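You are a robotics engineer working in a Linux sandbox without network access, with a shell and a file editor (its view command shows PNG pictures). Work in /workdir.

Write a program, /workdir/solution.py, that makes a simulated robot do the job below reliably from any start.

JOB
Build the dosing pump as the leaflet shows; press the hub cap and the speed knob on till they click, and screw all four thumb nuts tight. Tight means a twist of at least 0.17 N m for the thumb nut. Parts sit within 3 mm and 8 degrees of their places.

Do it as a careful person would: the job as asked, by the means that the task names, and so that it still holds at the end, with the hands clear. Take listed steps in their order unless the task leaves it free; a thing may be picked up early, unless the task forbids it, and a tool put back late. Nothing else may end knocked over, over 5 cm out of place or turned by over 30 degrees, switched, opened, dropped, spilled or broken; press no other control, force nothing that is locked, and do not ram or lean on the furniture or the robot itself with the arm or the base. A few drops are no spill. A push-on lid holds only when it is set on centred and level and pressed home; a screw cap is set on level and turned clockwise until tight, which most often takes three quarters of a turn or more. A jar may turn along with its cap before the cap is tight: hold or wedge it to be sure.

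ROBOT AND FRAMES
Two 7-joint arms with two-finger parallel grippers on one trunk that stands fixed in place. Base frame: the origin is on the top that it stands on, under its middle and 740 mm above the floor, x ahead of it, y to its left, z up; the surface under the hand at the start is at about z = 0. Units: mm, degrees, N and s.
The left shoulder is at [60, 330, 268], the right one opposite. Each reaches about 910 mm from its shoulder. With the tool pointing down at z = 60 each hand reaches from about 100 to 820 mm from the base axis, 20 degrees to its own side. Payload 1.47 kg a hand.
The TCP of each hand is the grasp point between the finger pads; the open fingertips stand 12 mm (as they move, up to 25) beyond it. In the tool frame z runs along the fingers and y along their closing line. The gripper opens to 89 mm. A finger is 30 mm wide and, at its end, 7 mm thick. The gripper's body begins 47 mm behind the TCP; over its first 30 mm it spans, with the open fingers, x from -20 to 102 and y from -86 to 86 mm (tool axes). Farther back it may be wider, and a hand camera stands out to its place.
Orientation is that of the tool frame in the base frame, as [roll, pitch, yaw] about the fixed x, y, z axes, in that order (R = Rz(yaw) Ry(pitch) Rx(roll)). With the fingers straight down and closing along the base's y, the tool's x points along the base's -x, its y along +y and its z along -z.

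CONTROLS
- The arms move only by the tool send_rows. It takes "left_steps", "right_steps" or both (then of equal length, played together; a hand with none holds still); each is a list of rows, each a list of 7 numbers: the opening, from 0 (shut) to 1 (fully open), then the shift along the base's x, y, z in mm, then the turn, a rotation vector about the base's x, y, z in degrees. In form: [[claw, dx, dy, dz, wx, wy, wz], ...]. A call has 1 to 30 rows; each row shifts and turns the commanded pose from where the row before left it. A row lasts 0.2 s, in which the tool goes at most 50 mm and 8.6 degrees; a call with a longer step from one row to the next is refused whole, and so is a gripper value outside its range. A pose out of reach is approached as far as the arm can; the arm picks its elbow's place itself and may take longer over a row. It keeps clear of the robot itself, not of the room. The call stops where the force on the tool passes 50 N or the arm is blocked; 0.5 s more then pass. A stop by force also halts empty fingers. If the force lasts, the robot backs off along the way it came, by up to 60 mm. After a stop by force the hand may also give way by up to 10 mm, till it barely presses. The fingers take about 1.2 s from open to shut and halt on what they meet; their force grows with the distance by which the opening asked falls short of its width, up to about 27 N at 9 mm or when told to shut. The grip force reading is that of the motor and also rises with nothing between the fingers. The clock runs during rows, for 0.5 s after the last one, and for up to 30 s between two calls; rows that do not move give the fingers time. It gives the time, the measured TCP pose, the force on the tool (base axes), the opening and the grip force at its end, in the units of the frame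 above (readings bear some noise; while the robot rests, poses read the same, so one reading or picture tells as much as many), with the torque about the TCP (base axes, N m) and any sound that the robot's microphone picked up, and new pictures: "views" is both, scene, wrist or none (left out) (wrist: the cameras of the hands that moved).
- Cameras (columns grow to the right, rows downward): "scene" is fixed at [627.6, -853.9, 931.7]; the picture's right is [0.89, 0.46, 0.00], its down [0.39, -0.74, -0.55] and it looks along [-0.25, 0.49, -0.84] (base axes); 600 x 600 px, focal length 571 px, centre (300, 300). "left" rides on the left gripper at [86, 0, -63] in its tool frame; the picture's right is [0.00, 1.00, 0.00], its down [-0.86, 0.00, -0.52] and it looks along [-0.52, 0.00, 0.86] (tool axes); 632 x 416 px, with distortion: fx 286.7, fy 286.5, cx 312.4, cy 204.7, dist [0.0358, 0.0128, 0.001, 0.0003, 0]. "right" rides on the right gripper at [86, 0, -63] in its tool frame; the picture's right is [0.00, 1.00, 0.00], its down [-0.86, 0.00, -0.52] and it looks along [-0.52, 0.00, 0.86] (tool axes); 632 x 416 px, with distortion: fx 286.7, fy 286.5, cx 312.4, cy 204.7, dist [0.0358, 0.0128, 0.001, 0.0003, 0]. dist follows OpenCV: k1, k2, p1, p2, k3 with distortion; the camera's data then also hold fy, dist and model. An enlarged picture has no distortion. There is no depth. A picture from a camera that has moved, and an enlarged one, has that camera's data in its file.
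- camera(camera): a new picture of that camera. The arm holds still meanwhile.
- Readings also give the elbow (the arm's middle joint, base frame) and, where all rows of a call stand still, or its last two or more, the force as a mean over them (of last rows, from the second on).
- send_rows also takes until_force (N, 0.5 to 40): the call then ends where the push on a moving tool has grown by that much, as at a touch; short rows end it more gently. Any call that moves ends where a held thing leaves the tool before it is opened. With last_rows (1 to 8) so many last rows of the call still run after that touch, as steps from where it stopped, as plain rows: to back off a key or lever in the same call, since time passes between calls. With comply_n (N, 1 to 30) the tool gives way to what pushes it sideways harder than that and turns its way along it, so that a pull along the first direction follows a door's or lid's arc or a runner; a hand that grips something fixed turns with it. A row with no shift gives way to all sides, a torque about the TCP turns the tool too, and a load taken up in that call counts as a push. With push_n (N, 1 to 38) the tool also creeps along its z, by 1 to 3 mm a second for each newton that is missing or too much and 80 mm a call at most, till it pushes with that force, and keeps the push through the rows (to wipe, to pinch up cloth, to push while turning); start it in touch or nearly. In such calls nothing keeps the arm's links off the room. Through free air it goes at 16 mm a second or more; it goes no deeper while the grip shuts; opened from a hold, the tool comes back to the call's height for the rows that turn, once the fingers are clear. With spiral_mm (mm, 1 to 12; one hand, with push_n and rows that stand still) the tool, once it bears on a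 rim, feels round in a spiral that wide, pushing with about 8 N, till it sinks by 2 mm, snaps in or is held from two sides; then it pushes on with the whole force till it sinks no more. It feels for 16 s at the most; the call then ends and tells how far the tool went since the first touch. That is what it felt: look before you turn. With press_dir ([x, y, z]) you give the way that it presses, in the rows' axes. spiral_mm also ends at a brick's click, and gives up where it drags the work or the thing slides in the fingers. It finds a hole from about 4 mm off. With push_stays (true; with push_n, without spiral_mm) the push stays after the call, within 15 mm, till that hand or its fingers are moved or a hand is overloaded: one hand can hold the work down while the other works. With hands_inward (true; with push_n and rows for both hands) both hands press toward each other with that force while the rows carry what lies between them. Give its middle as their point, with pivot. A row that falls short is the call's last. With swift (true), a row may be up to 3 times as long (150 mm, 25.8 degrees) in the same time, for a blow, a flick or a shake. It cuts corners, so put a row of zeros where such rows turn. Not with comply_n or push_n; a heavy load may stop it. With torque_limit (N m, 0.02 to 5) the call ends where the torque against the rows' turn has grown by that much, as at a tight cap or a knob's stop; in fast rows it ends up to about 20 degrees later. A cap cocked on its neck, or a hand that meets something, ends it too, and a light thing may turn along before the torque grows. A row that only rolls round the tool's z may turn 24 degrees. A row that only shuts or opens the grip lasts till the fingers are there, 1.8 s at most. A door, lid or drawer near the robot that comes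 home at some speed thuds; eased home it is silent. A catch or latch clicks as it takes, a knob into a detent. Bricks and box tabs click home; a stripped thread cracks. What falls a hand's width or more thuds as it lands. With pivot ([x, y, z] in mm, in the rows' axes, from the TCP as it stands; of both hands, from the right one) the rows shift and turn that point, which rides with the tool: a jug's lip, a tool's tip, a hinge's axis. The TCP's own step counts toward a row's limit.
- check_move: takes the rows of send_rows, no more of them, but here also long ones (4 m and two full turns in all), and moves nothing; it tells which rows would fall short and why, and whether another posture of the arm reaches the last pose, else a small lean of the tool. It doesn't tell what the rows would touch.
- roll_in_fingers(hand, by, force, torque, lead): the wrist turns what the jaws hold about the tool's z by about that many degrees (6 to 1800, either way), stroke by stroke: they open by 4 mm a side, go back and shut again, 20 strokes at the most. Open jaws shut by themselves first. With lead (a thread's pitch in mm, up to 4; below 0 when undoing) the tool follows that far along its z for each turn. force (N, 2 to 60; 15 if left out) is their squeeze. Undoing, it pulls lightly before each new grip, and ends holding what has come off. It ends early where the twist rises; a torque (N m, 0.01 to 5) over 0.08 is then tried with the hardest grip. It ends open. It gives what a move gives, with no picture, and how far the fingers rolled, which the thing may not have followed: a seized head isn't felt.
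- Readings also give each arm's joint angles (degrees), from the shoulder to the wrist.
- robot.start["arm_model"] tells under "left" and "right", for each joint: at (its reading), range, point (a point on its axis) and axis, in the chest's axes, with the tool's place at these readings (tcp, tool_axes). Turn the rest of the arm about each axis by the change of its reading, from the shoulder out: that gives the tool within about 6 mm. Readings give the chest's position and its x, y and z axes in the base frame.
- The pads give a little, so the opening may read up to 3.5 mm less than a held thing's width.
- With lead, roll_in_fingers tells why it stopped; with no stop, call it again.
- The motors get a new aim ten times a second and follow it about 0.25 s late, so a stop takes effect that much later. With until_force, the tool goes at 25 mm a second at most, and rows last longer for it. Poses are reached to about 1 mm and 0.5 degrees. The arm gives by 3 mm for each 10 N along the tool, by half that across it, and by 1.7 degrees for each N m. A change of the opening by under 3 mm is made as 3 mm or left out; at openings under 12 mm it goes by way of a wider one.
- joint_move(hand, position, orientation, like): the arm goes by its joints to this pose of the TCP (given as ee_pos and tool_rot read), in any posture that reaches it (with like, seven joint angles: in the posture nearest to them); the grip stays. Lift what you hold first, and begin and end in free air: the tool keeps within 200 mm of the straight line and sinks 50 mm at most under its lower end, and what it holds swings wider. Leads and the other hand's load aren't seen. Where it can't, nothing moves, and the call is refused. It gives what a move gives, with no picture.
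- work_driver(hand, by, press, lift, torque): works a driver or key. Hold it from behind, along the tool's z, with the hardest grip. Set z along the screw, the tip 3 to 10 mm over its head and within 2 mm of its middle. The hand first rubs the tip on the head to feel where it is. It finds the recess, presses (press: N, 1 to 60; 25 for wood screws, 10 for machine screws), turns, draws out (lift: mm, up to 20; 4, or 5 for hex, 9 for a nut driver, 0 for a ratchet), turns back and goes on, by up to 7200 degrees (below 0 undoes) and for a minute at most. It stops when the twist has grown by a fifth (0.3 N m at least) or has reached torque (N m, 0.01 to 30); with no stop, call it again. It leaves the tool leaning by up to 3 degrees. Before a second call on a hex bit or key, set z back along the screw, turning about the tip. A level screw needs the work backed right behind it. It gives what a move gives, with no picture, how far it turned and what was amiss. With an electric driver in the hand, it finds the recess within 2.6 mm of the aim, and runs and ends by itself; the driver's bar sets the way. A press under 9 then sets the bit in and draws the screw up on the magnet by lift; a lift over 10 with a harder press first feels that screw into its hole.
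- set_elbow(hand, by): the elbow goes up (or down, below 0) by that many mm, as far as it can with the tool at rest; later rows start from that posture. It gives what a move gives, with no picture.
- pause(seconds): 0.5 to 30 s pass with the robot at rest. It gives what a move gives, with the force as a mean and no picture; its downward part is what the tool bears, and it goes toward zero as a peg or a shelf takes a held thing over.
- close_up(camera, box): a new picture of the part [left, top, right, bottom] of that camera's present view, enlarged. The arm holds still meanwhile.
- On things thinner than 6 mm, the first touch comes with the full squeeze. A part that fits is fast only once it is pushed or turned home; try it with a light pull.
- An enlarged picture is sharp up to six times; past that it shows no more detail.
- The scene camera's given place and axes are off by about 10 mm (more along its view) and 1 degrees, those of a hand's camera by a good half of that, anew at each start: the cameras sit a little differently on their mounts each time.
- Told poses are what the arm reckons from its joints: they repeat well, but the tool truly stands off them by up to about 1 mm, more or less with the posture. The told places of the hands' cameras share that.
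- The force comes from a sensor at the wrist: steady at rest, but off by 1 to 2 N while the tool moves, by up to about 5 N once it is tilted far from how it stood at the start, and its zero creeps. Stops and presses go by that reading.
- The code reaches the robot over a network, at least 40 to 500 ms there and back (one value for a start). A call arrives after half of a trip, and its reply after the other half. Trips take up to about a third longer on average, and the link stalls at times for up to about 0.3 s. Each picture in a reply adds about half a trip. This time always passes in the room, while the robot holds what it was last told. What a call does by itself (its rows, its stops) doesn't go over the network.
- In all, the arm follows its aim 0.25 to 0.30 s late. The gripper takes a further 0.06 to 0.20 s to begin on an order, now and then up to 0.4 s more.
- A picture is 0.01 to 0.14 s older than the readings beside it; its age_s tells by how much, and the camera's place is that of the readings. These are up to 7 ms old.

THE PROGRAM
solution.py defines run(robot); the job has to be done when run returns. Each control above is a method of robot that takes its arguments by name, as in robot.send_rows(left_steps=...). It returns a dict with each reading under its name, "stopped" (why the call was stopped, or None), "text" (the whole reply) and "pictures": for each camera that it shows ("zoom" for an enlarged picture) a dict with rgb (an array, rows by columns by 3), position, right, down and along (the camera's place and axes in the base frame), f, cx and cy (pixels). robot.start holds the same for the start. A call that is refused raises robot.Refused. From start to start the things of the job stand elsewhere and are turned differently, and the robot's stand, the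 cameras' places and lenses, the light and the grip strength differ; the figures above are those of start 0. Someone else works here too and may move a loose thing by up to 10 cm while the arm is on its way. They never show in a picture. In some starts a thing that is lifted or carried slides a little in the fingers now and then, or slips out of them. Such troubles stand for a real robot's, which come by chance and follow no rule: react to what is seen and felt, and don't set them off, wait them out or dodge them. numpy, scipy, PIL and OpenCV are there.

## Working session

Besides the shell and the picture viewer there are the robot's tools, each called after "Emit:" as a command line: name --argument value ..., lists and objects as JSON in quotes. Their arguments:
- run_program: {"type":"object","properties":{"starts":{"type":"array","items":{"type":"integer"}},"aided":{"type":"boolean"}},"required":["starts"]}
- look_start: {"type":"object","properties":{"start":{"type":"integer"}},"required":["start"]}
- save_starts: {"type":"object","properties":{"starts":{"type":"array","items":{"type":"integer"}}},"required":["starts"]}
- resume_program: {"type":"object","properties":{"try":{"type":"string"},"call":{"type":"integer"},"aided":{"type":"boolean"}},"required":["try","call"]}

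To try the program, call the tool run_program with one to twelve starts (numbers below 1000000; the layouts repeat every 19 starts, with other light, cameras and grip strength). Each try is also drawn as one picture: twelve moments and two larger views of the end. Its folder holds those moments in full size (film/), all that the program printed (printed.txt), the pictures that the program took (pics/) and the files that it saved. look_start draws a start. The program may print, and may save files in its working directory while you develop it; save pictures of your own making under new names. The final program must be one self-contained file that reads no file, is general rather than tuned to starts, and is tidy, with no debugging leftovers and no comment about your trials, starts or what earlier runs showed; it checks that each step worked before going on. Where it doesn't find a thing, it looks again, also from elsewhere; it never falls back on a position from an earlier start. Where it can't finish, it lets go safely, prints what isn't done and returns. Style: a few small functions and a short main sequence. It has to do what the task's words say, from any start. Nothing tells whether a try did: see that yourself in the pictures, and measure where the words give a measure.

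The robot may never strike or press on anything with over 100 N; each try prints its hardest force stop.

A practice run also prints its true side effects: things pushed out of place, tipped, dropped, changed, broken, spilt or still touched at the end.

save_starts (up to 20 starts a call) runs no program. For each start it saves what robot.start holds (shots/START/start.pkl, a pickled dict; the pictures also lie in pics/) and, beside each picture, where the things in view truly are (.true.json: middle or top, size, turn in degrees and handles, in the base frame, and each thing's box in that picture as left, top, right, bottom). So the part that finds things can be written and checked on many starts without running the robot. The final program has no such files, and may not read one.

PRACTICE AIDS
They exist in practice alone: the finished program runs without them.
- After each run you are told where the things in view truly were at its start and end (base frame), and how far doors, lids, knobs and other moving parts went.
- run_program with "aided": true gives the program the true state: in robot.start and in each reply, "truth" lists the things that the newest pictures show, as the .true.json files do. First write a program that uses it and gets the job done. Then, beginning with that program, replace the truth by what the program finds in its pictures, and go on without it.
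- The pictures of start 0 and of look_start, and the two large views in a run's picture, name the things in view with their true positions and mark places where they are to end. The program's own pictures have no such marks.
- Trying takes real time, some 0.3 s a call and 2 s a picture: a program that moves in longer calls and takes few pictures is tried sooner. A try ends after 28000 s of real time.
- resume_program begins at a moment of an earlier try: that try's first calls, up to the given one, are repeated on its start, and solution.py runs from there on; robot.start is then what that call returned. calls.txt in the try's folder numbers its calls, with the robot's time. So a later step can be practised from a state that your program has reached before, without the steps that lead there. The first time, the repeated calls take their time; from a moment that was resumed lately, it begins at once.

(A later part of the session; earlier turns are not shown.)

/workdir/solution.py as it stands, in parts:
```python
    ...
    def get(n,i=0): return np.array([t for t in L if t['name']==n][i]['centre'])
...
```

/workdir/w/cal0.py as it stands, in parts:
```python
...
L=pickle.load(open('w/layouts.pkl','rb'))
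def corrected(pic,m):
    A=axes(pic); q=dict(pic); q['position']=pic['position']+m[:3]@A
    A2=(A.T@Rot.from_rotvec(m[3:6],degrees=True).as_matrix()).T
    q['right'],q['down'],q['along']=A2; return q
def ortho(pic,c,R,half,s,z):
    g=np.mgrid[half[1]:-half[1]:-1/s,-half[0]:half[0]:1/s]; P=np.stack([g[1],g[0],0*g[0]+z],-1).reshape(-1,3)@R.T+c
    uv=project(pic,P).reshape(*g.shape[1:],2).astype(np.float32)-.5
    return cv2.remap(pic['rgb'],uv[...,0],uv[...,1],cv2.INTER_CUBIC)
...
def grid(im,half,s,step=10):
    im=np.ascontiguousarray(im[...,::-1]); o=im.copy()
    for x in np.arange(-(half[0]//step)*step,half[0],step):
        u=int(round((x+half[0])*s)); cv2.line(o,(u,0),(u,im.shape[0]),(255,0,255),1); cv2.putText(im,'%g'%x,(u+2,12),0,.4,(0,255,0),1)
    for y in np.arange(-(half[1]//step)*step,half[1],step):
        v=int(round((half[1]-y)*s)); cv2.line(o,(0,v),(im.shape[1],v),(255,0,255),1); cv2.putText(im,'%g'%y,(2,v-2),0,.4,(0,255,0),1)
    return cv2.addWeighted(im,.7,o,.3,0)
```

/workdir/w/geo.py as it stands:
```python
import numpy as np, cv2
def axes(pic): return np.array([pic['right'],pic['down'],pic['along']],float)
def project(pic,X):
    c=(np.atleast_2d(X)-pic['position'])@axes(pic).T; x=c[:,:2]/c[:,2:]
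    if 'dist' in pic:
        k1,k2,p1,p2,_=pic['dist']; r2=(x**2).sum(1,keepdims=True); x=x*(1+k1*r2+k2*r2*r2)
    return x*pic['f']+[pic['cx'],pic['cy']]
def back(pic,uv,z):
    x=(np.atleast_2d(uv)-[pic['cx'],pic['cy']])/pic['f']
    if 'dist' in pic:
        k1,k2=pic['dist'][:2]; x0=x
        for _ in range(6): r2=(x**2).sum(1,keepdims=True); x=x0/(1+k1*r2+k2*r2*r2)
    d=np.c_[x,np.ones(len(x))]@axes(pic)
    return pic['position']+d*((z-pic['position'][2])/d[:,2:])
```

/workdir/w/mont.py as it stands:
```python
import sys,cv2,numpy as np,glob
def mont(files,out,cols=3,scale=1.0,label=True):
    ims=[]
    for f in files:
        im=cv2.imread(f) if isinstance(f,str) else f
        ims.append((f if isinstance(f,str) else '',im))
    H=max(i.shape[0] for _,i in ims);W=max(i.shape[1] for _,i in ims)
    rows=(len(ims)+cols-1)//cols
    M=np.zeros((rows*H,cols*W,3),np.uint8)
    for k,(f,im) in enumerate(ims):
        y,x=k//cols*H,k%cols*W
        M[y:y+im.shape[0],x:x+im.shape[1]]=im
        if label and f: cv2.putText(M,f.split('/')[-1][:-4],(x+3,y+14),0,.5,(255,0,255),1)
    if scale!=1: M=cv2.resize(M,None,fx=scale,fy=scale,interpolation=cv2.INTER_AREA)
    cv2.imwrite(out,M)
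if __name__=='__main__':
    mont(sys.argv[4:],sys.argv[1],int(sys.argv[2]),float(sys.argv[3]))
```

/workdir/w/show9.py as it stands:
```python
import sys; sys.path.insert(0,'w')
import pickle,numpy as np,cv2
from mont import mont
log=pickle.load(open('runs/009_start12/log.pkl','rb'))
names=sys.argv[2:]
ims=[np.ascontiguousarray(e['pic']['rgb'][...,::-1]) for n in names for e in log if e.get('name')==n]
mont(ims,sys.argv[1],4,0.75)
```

View /workdir/w/m1.png

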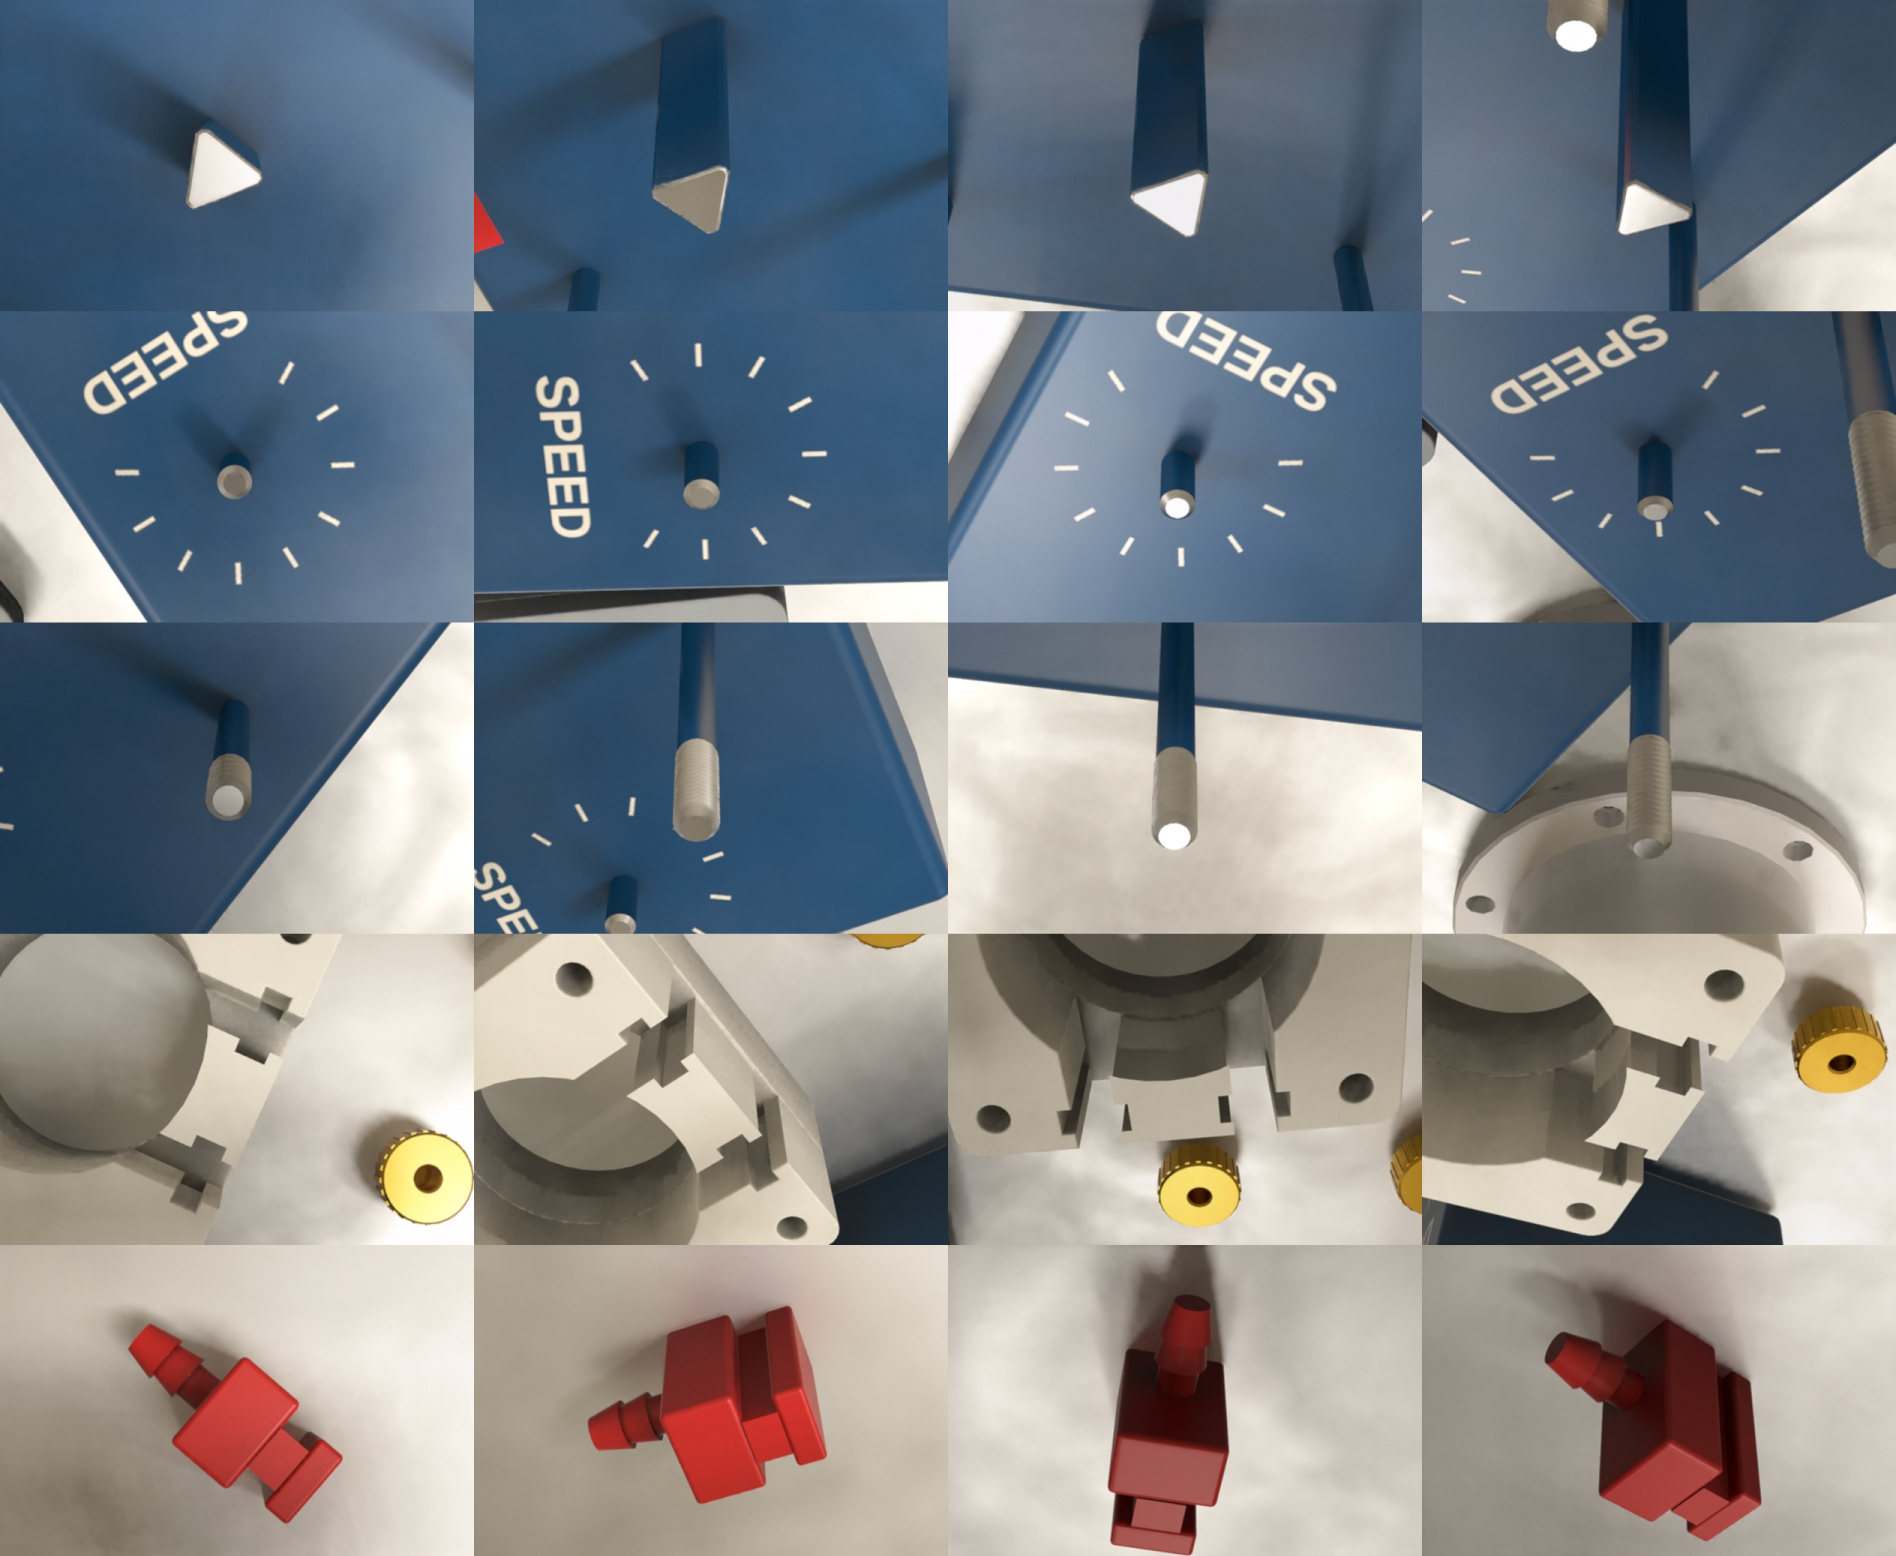

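```bash
cd /workdir; python3 w/show9.py w/m1.png housing nut cover cap knob;  python3 w/show9.py w/m2.png washer keeper drive pin roller
```

```text
(no output)
```

View /workdir/w/m1.png

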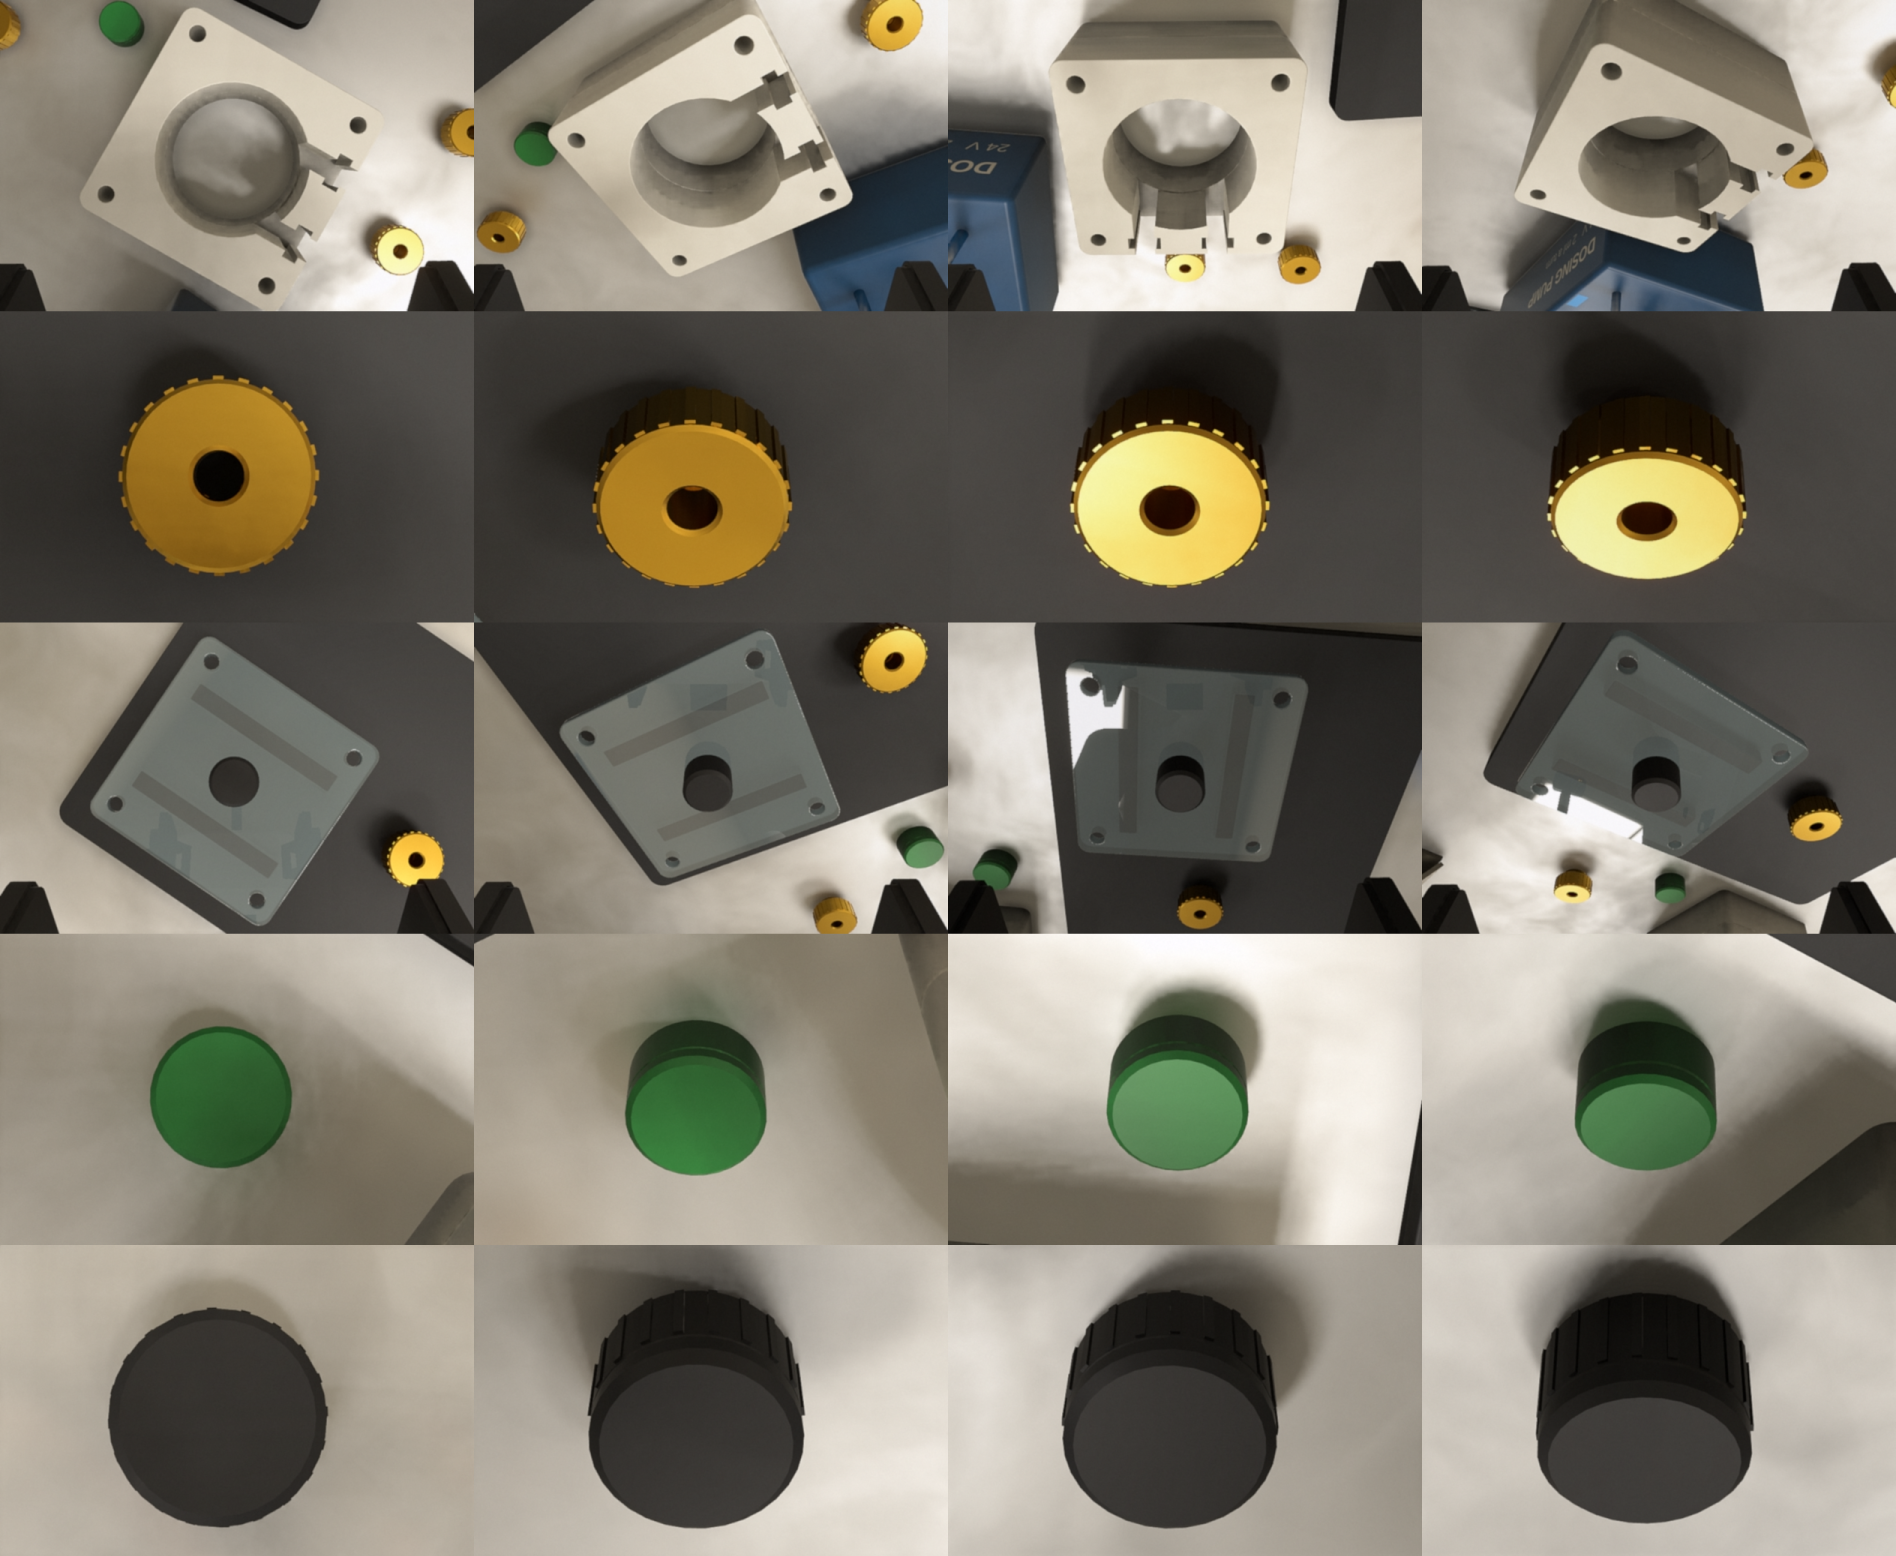

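View /workdir/w/m2.png

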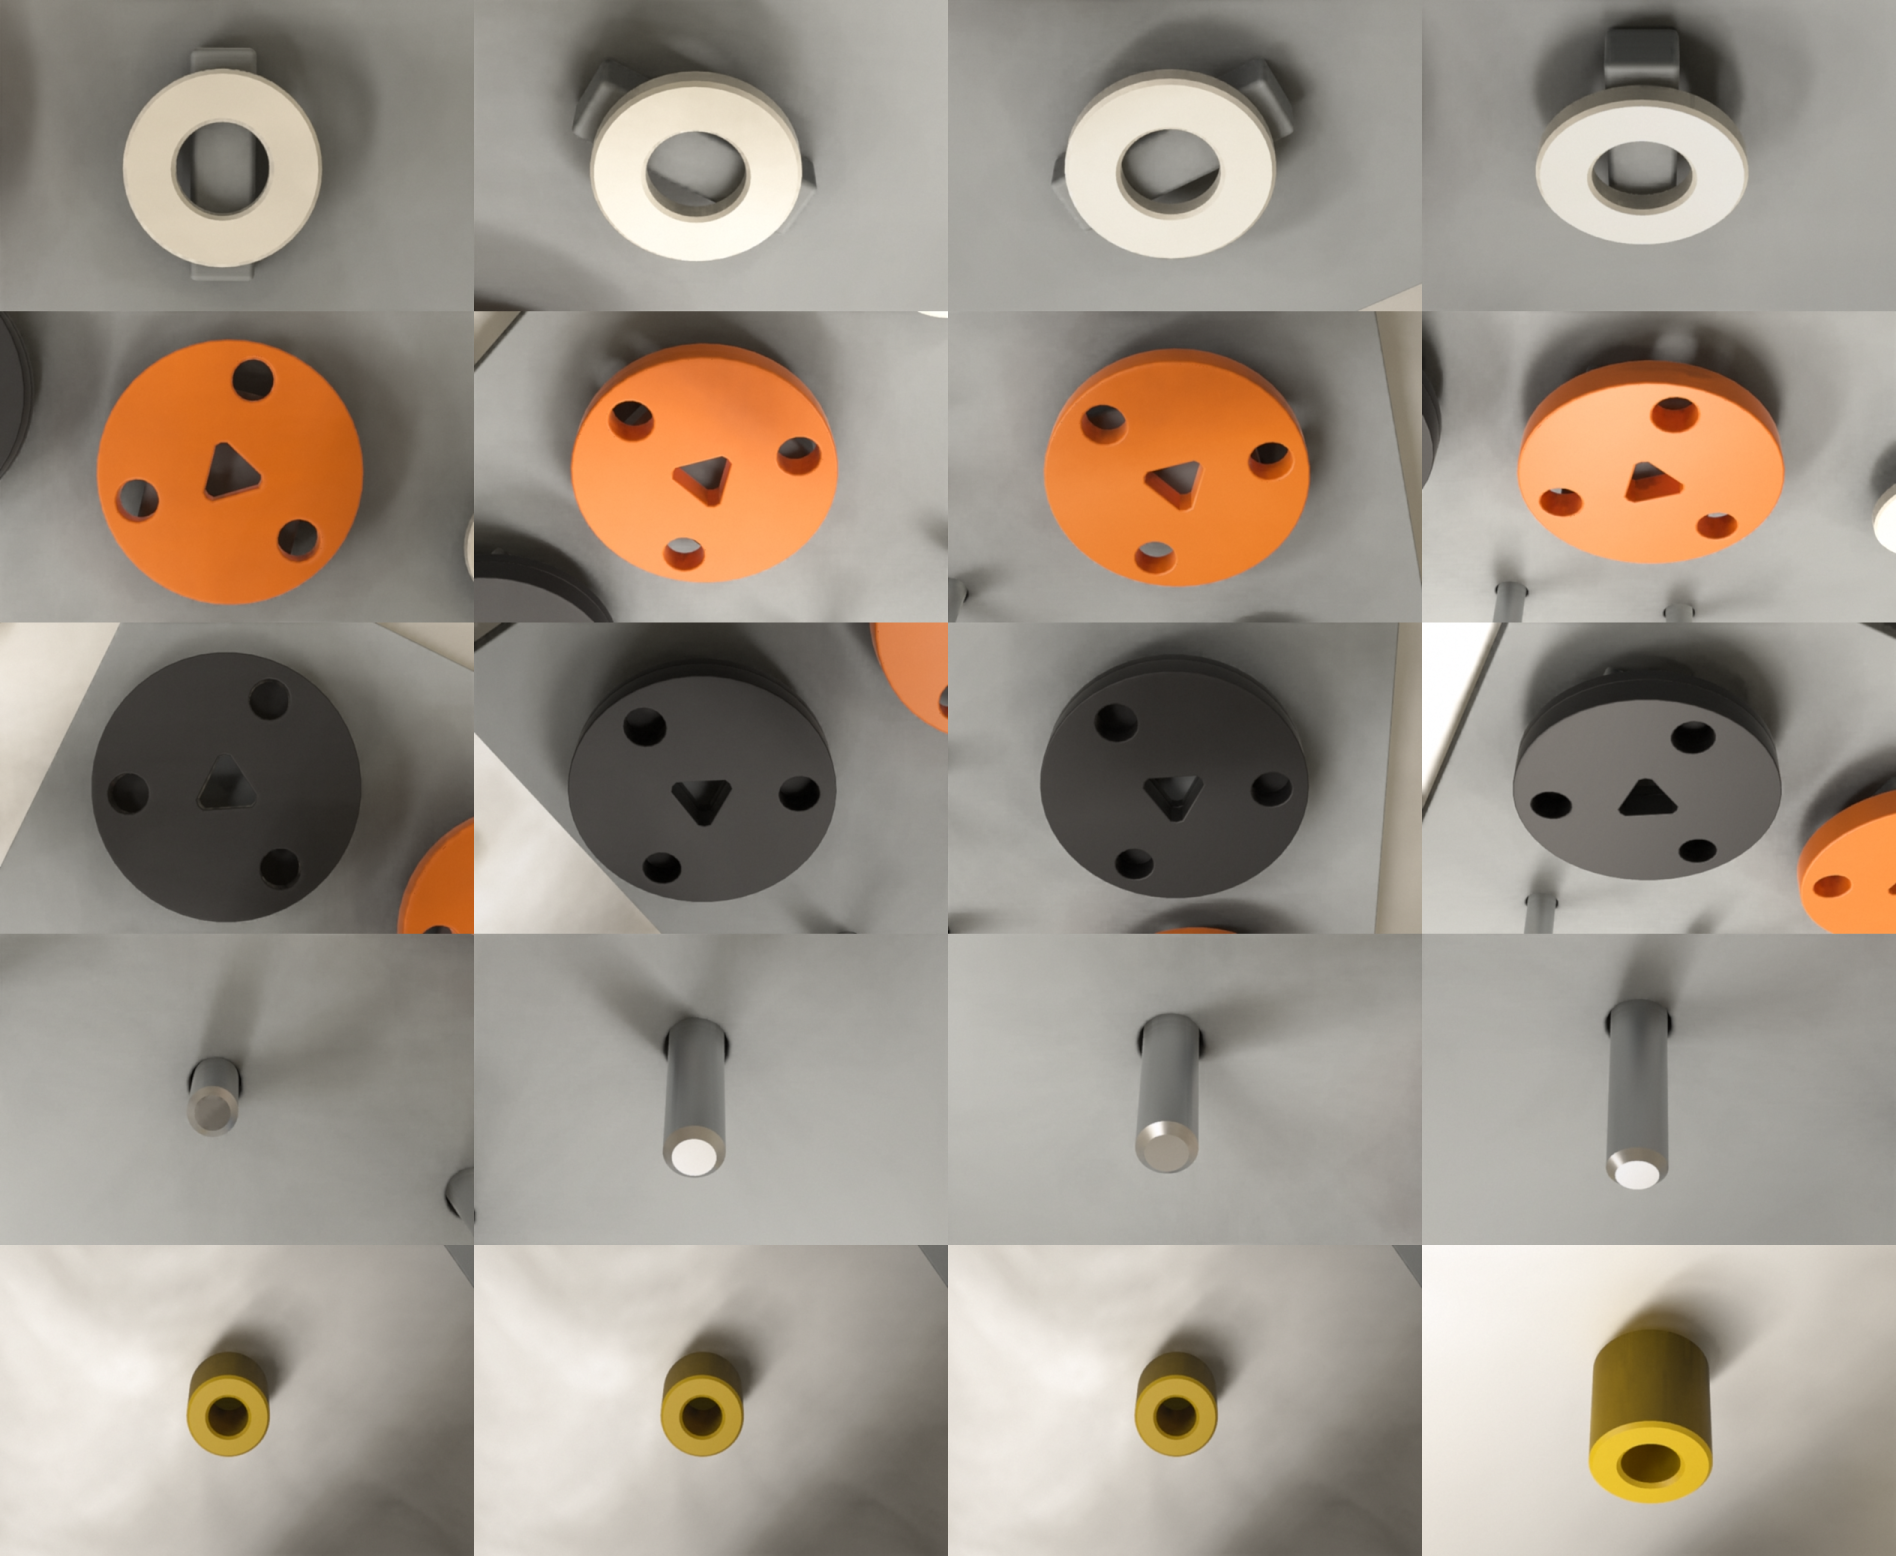

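```bash
cd /workdir; cat > w/meas.py <<'E'
import sys; sys.path.insert(0,'w')
import pickle,numpy as np,cv2
from mont import mont
from cal0 import *
log=pickle.load(open('runs/009_start12/log.pkl','rb')); cal=pickle.load(open('w/cal12.pkl','rb'))
def views(n): return [corrected(e['pic'],cal) for e in log if e.get('name')==n]
def T(n,i=0): return [t for t in L[12] if t['name']==n][i]
def sheet(n,c,yaw,half,s,z,step,idx=(0,1,2,3)):
    V=views(n); return [grid(ortho(V[i],np.r_[c[:2],0],rz(yaw),half,s,z),half,s,step) for i in idx]
if __name__=='__main__':
    print(cal.round(2))
    Rm=rz(cal[9]); D=cal[6:9]
    ims=sheet('shaft',D+Rm@[-95,0,0],cal[9],(10,10),22,109,2)
    ims+=sheet('dial',D,cal[9],(10,10),22,74,2)
    ims+=sheet('stud',D+Rm@[-55,40,0],cal[9],(10,10),22,138,2)
    mont(ims,'w/m1.png',4)
E
python3 w/meas.py
```

```text
[ 3.0300e+00 -1.6200e+00 -1.4700e+00 -1.5000e-01 -2.1000e-01  4.7000e-01
  2.3990e+02 -3.0937e+02  6.2900e+01  1.2825e+02  1.9950e+01  7.0000e-02
  7.0000e-02]
```

View /workdir/w/m1.png

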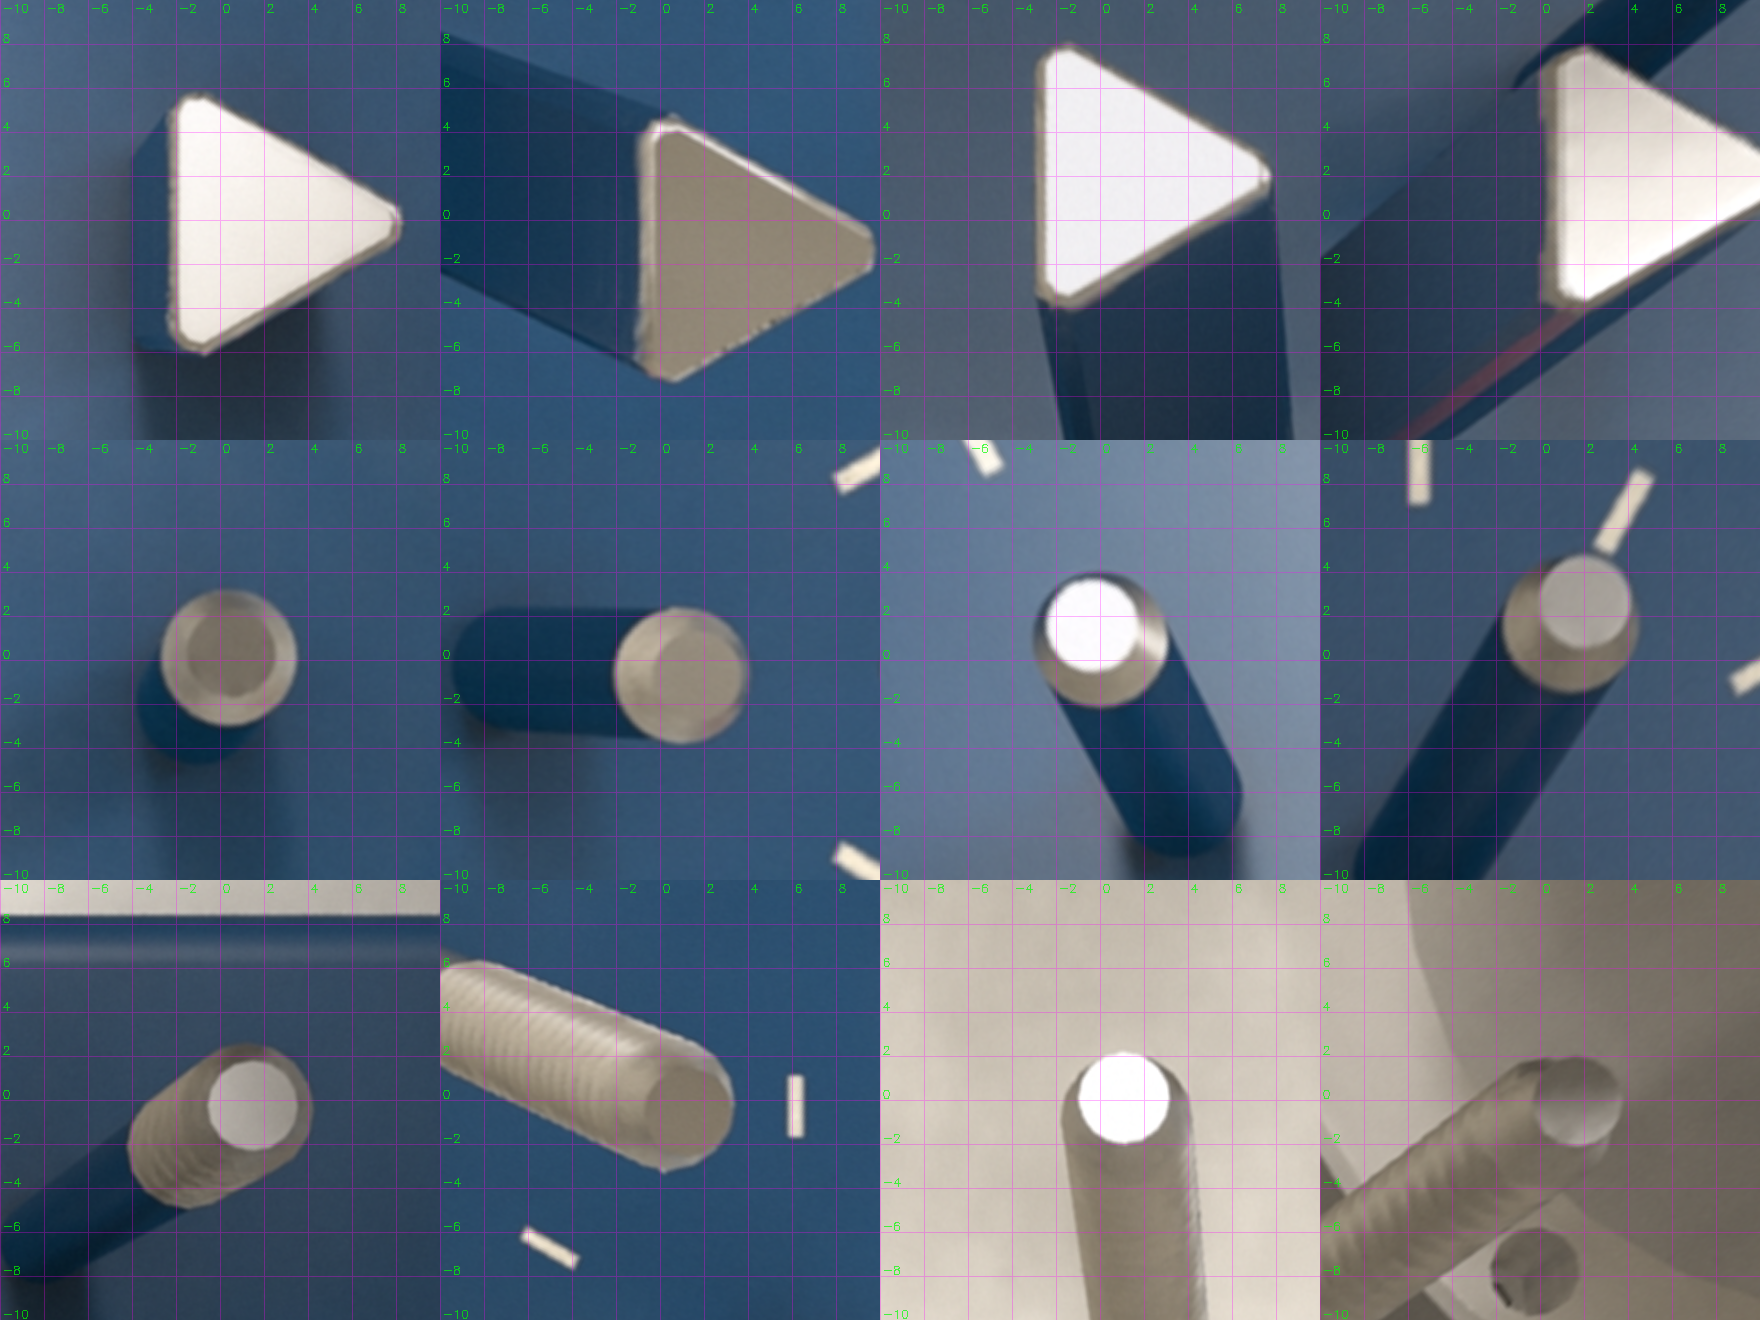

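```bash
cd /workdir; cat > w/meas2.py <<'E'
import sys; sys.path.insert(0,'w')
from meas import *
H=T('track housing'); c=np.array(H['centre'])
ims=sheet('housing',c,H['yaw'],(56,56),7.5,56.5,10,(0,))
ims+=sheet('slots',c+rz(H['yaw'])@[0,-38,0],H['yaw'],(32,32),13.1,56.5,4,(0,))
mont(ims,'w/m1.png',2)
F=T('outlet fitting'); c=np.array(F['centre'])
ims=sheet('outlet',c,F['yaw'],(24,24),12,29.5,4,(0,2,3))
K=T('keeper disc'); ims+=sheet('keeper',np.array(K['centre']),K['yaw'],(32,32),9,27.5,4,(0,))
K=T('drive disc'); ims+=sheet('drive',np.array(K['centre']),K['yaw'],(32,32),9,29.5,4,(3,))
K=T('pump cover'); ims+=sheet('cover',np.array(K['centre']),K['yaw'],(56,56),5.14,24.5,10,(0,))
mont(ims,'w/m2.png',3)
import collections
print(collections.Counter(t['name'] for s in range(19) for t in L[s]))
for s in range(19):
    print(s,[(t['name'][:5],round((t['centre'][0]+t['centre'][1])/2**.5),round((t['centre'][0]-t['centre'][1])/2**.5),t['yaw']) for t in L[s] if t['name'] in('pump motor','track housing') or 'leaf' in t['name'] or 'board' in t['name']])
E
python3 w/meas2.py
```

```text
Counter({'roller pin': 57, 'roller': 57, 'thumb nut': 24, 'pump motor': 19, 'thrust washer': 19, 'drive disc': 19, 'keeper disc': 19, 'track housing': 19, 'inlet fitting': 19, 'outlet fitting': 19, 'pump cover': 19, 'speed knob': 19, 'hub cap': 19, 'cover parts board': 1, 'dosing pump leaflet': 1})
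0 [('pump ', -17, 451, -59.0), ('track', 158, 598, -115.0)]
1 [('pump ', 14, 457, 81.0), ('track', 10, 632, 133.0)]
2 [('pump ', -82, 478, -134.0), ('track', 84, 610, 43.0)]
3 [('pump ', 13, 463, -123.0), ('track', 55, 628, -45.0)]
4 [('pump ', -56, 425, 35.0), ('track', 151, 479, -38.0)]
5 [('pump ', 169, 538, -57.0), ('track', 8, 440, -133.0)]
6 [('pump ', 20, 450, -45.0), ('track', -1, 641, 142.0)]
7 [('pump ', 63, 484, 139.0), ('track', -117, 427, -107.0)]
8 [('pump ', -103, 537, -138.0), ('track', 139, 541, -68.0)]
9 [('pump ', -91, 479, 23.0), ('track', 136, 587, 71.0)]
10 [('pump ', 20, 450, -45.0), ('track', 24, 615, -41.0)]
11 [('pump ', 20, 450, -45.0), ('track', 69, 645, -32.0)]
12 [('pump ', -56, 452, 128.0), ('track', 4, 628, -46.0)]
13 [('pump ', 19, 436, -45.0), ('track', 50, 620, -32.0)]
14 [('pump ', 8, 448, -49.0), ('track', -1, 644, -48.0), ('cover', 56, 814, -43.0), ('dosin', 295, 394, -44.0)]
15 [('pump ', 49, 452, -70.0), ('track', -28, 644, -43.0)]
16 [('pump ', -35, 471, 47.0), ('track', -30, 639, 44.0)]
17 [('pump ', 25, 458, -44.0), ('track', 30, 633, 30.0)]
18 [('pump ', 34, 443, 15.0), ('track', -33, 617, -52.0)]
```

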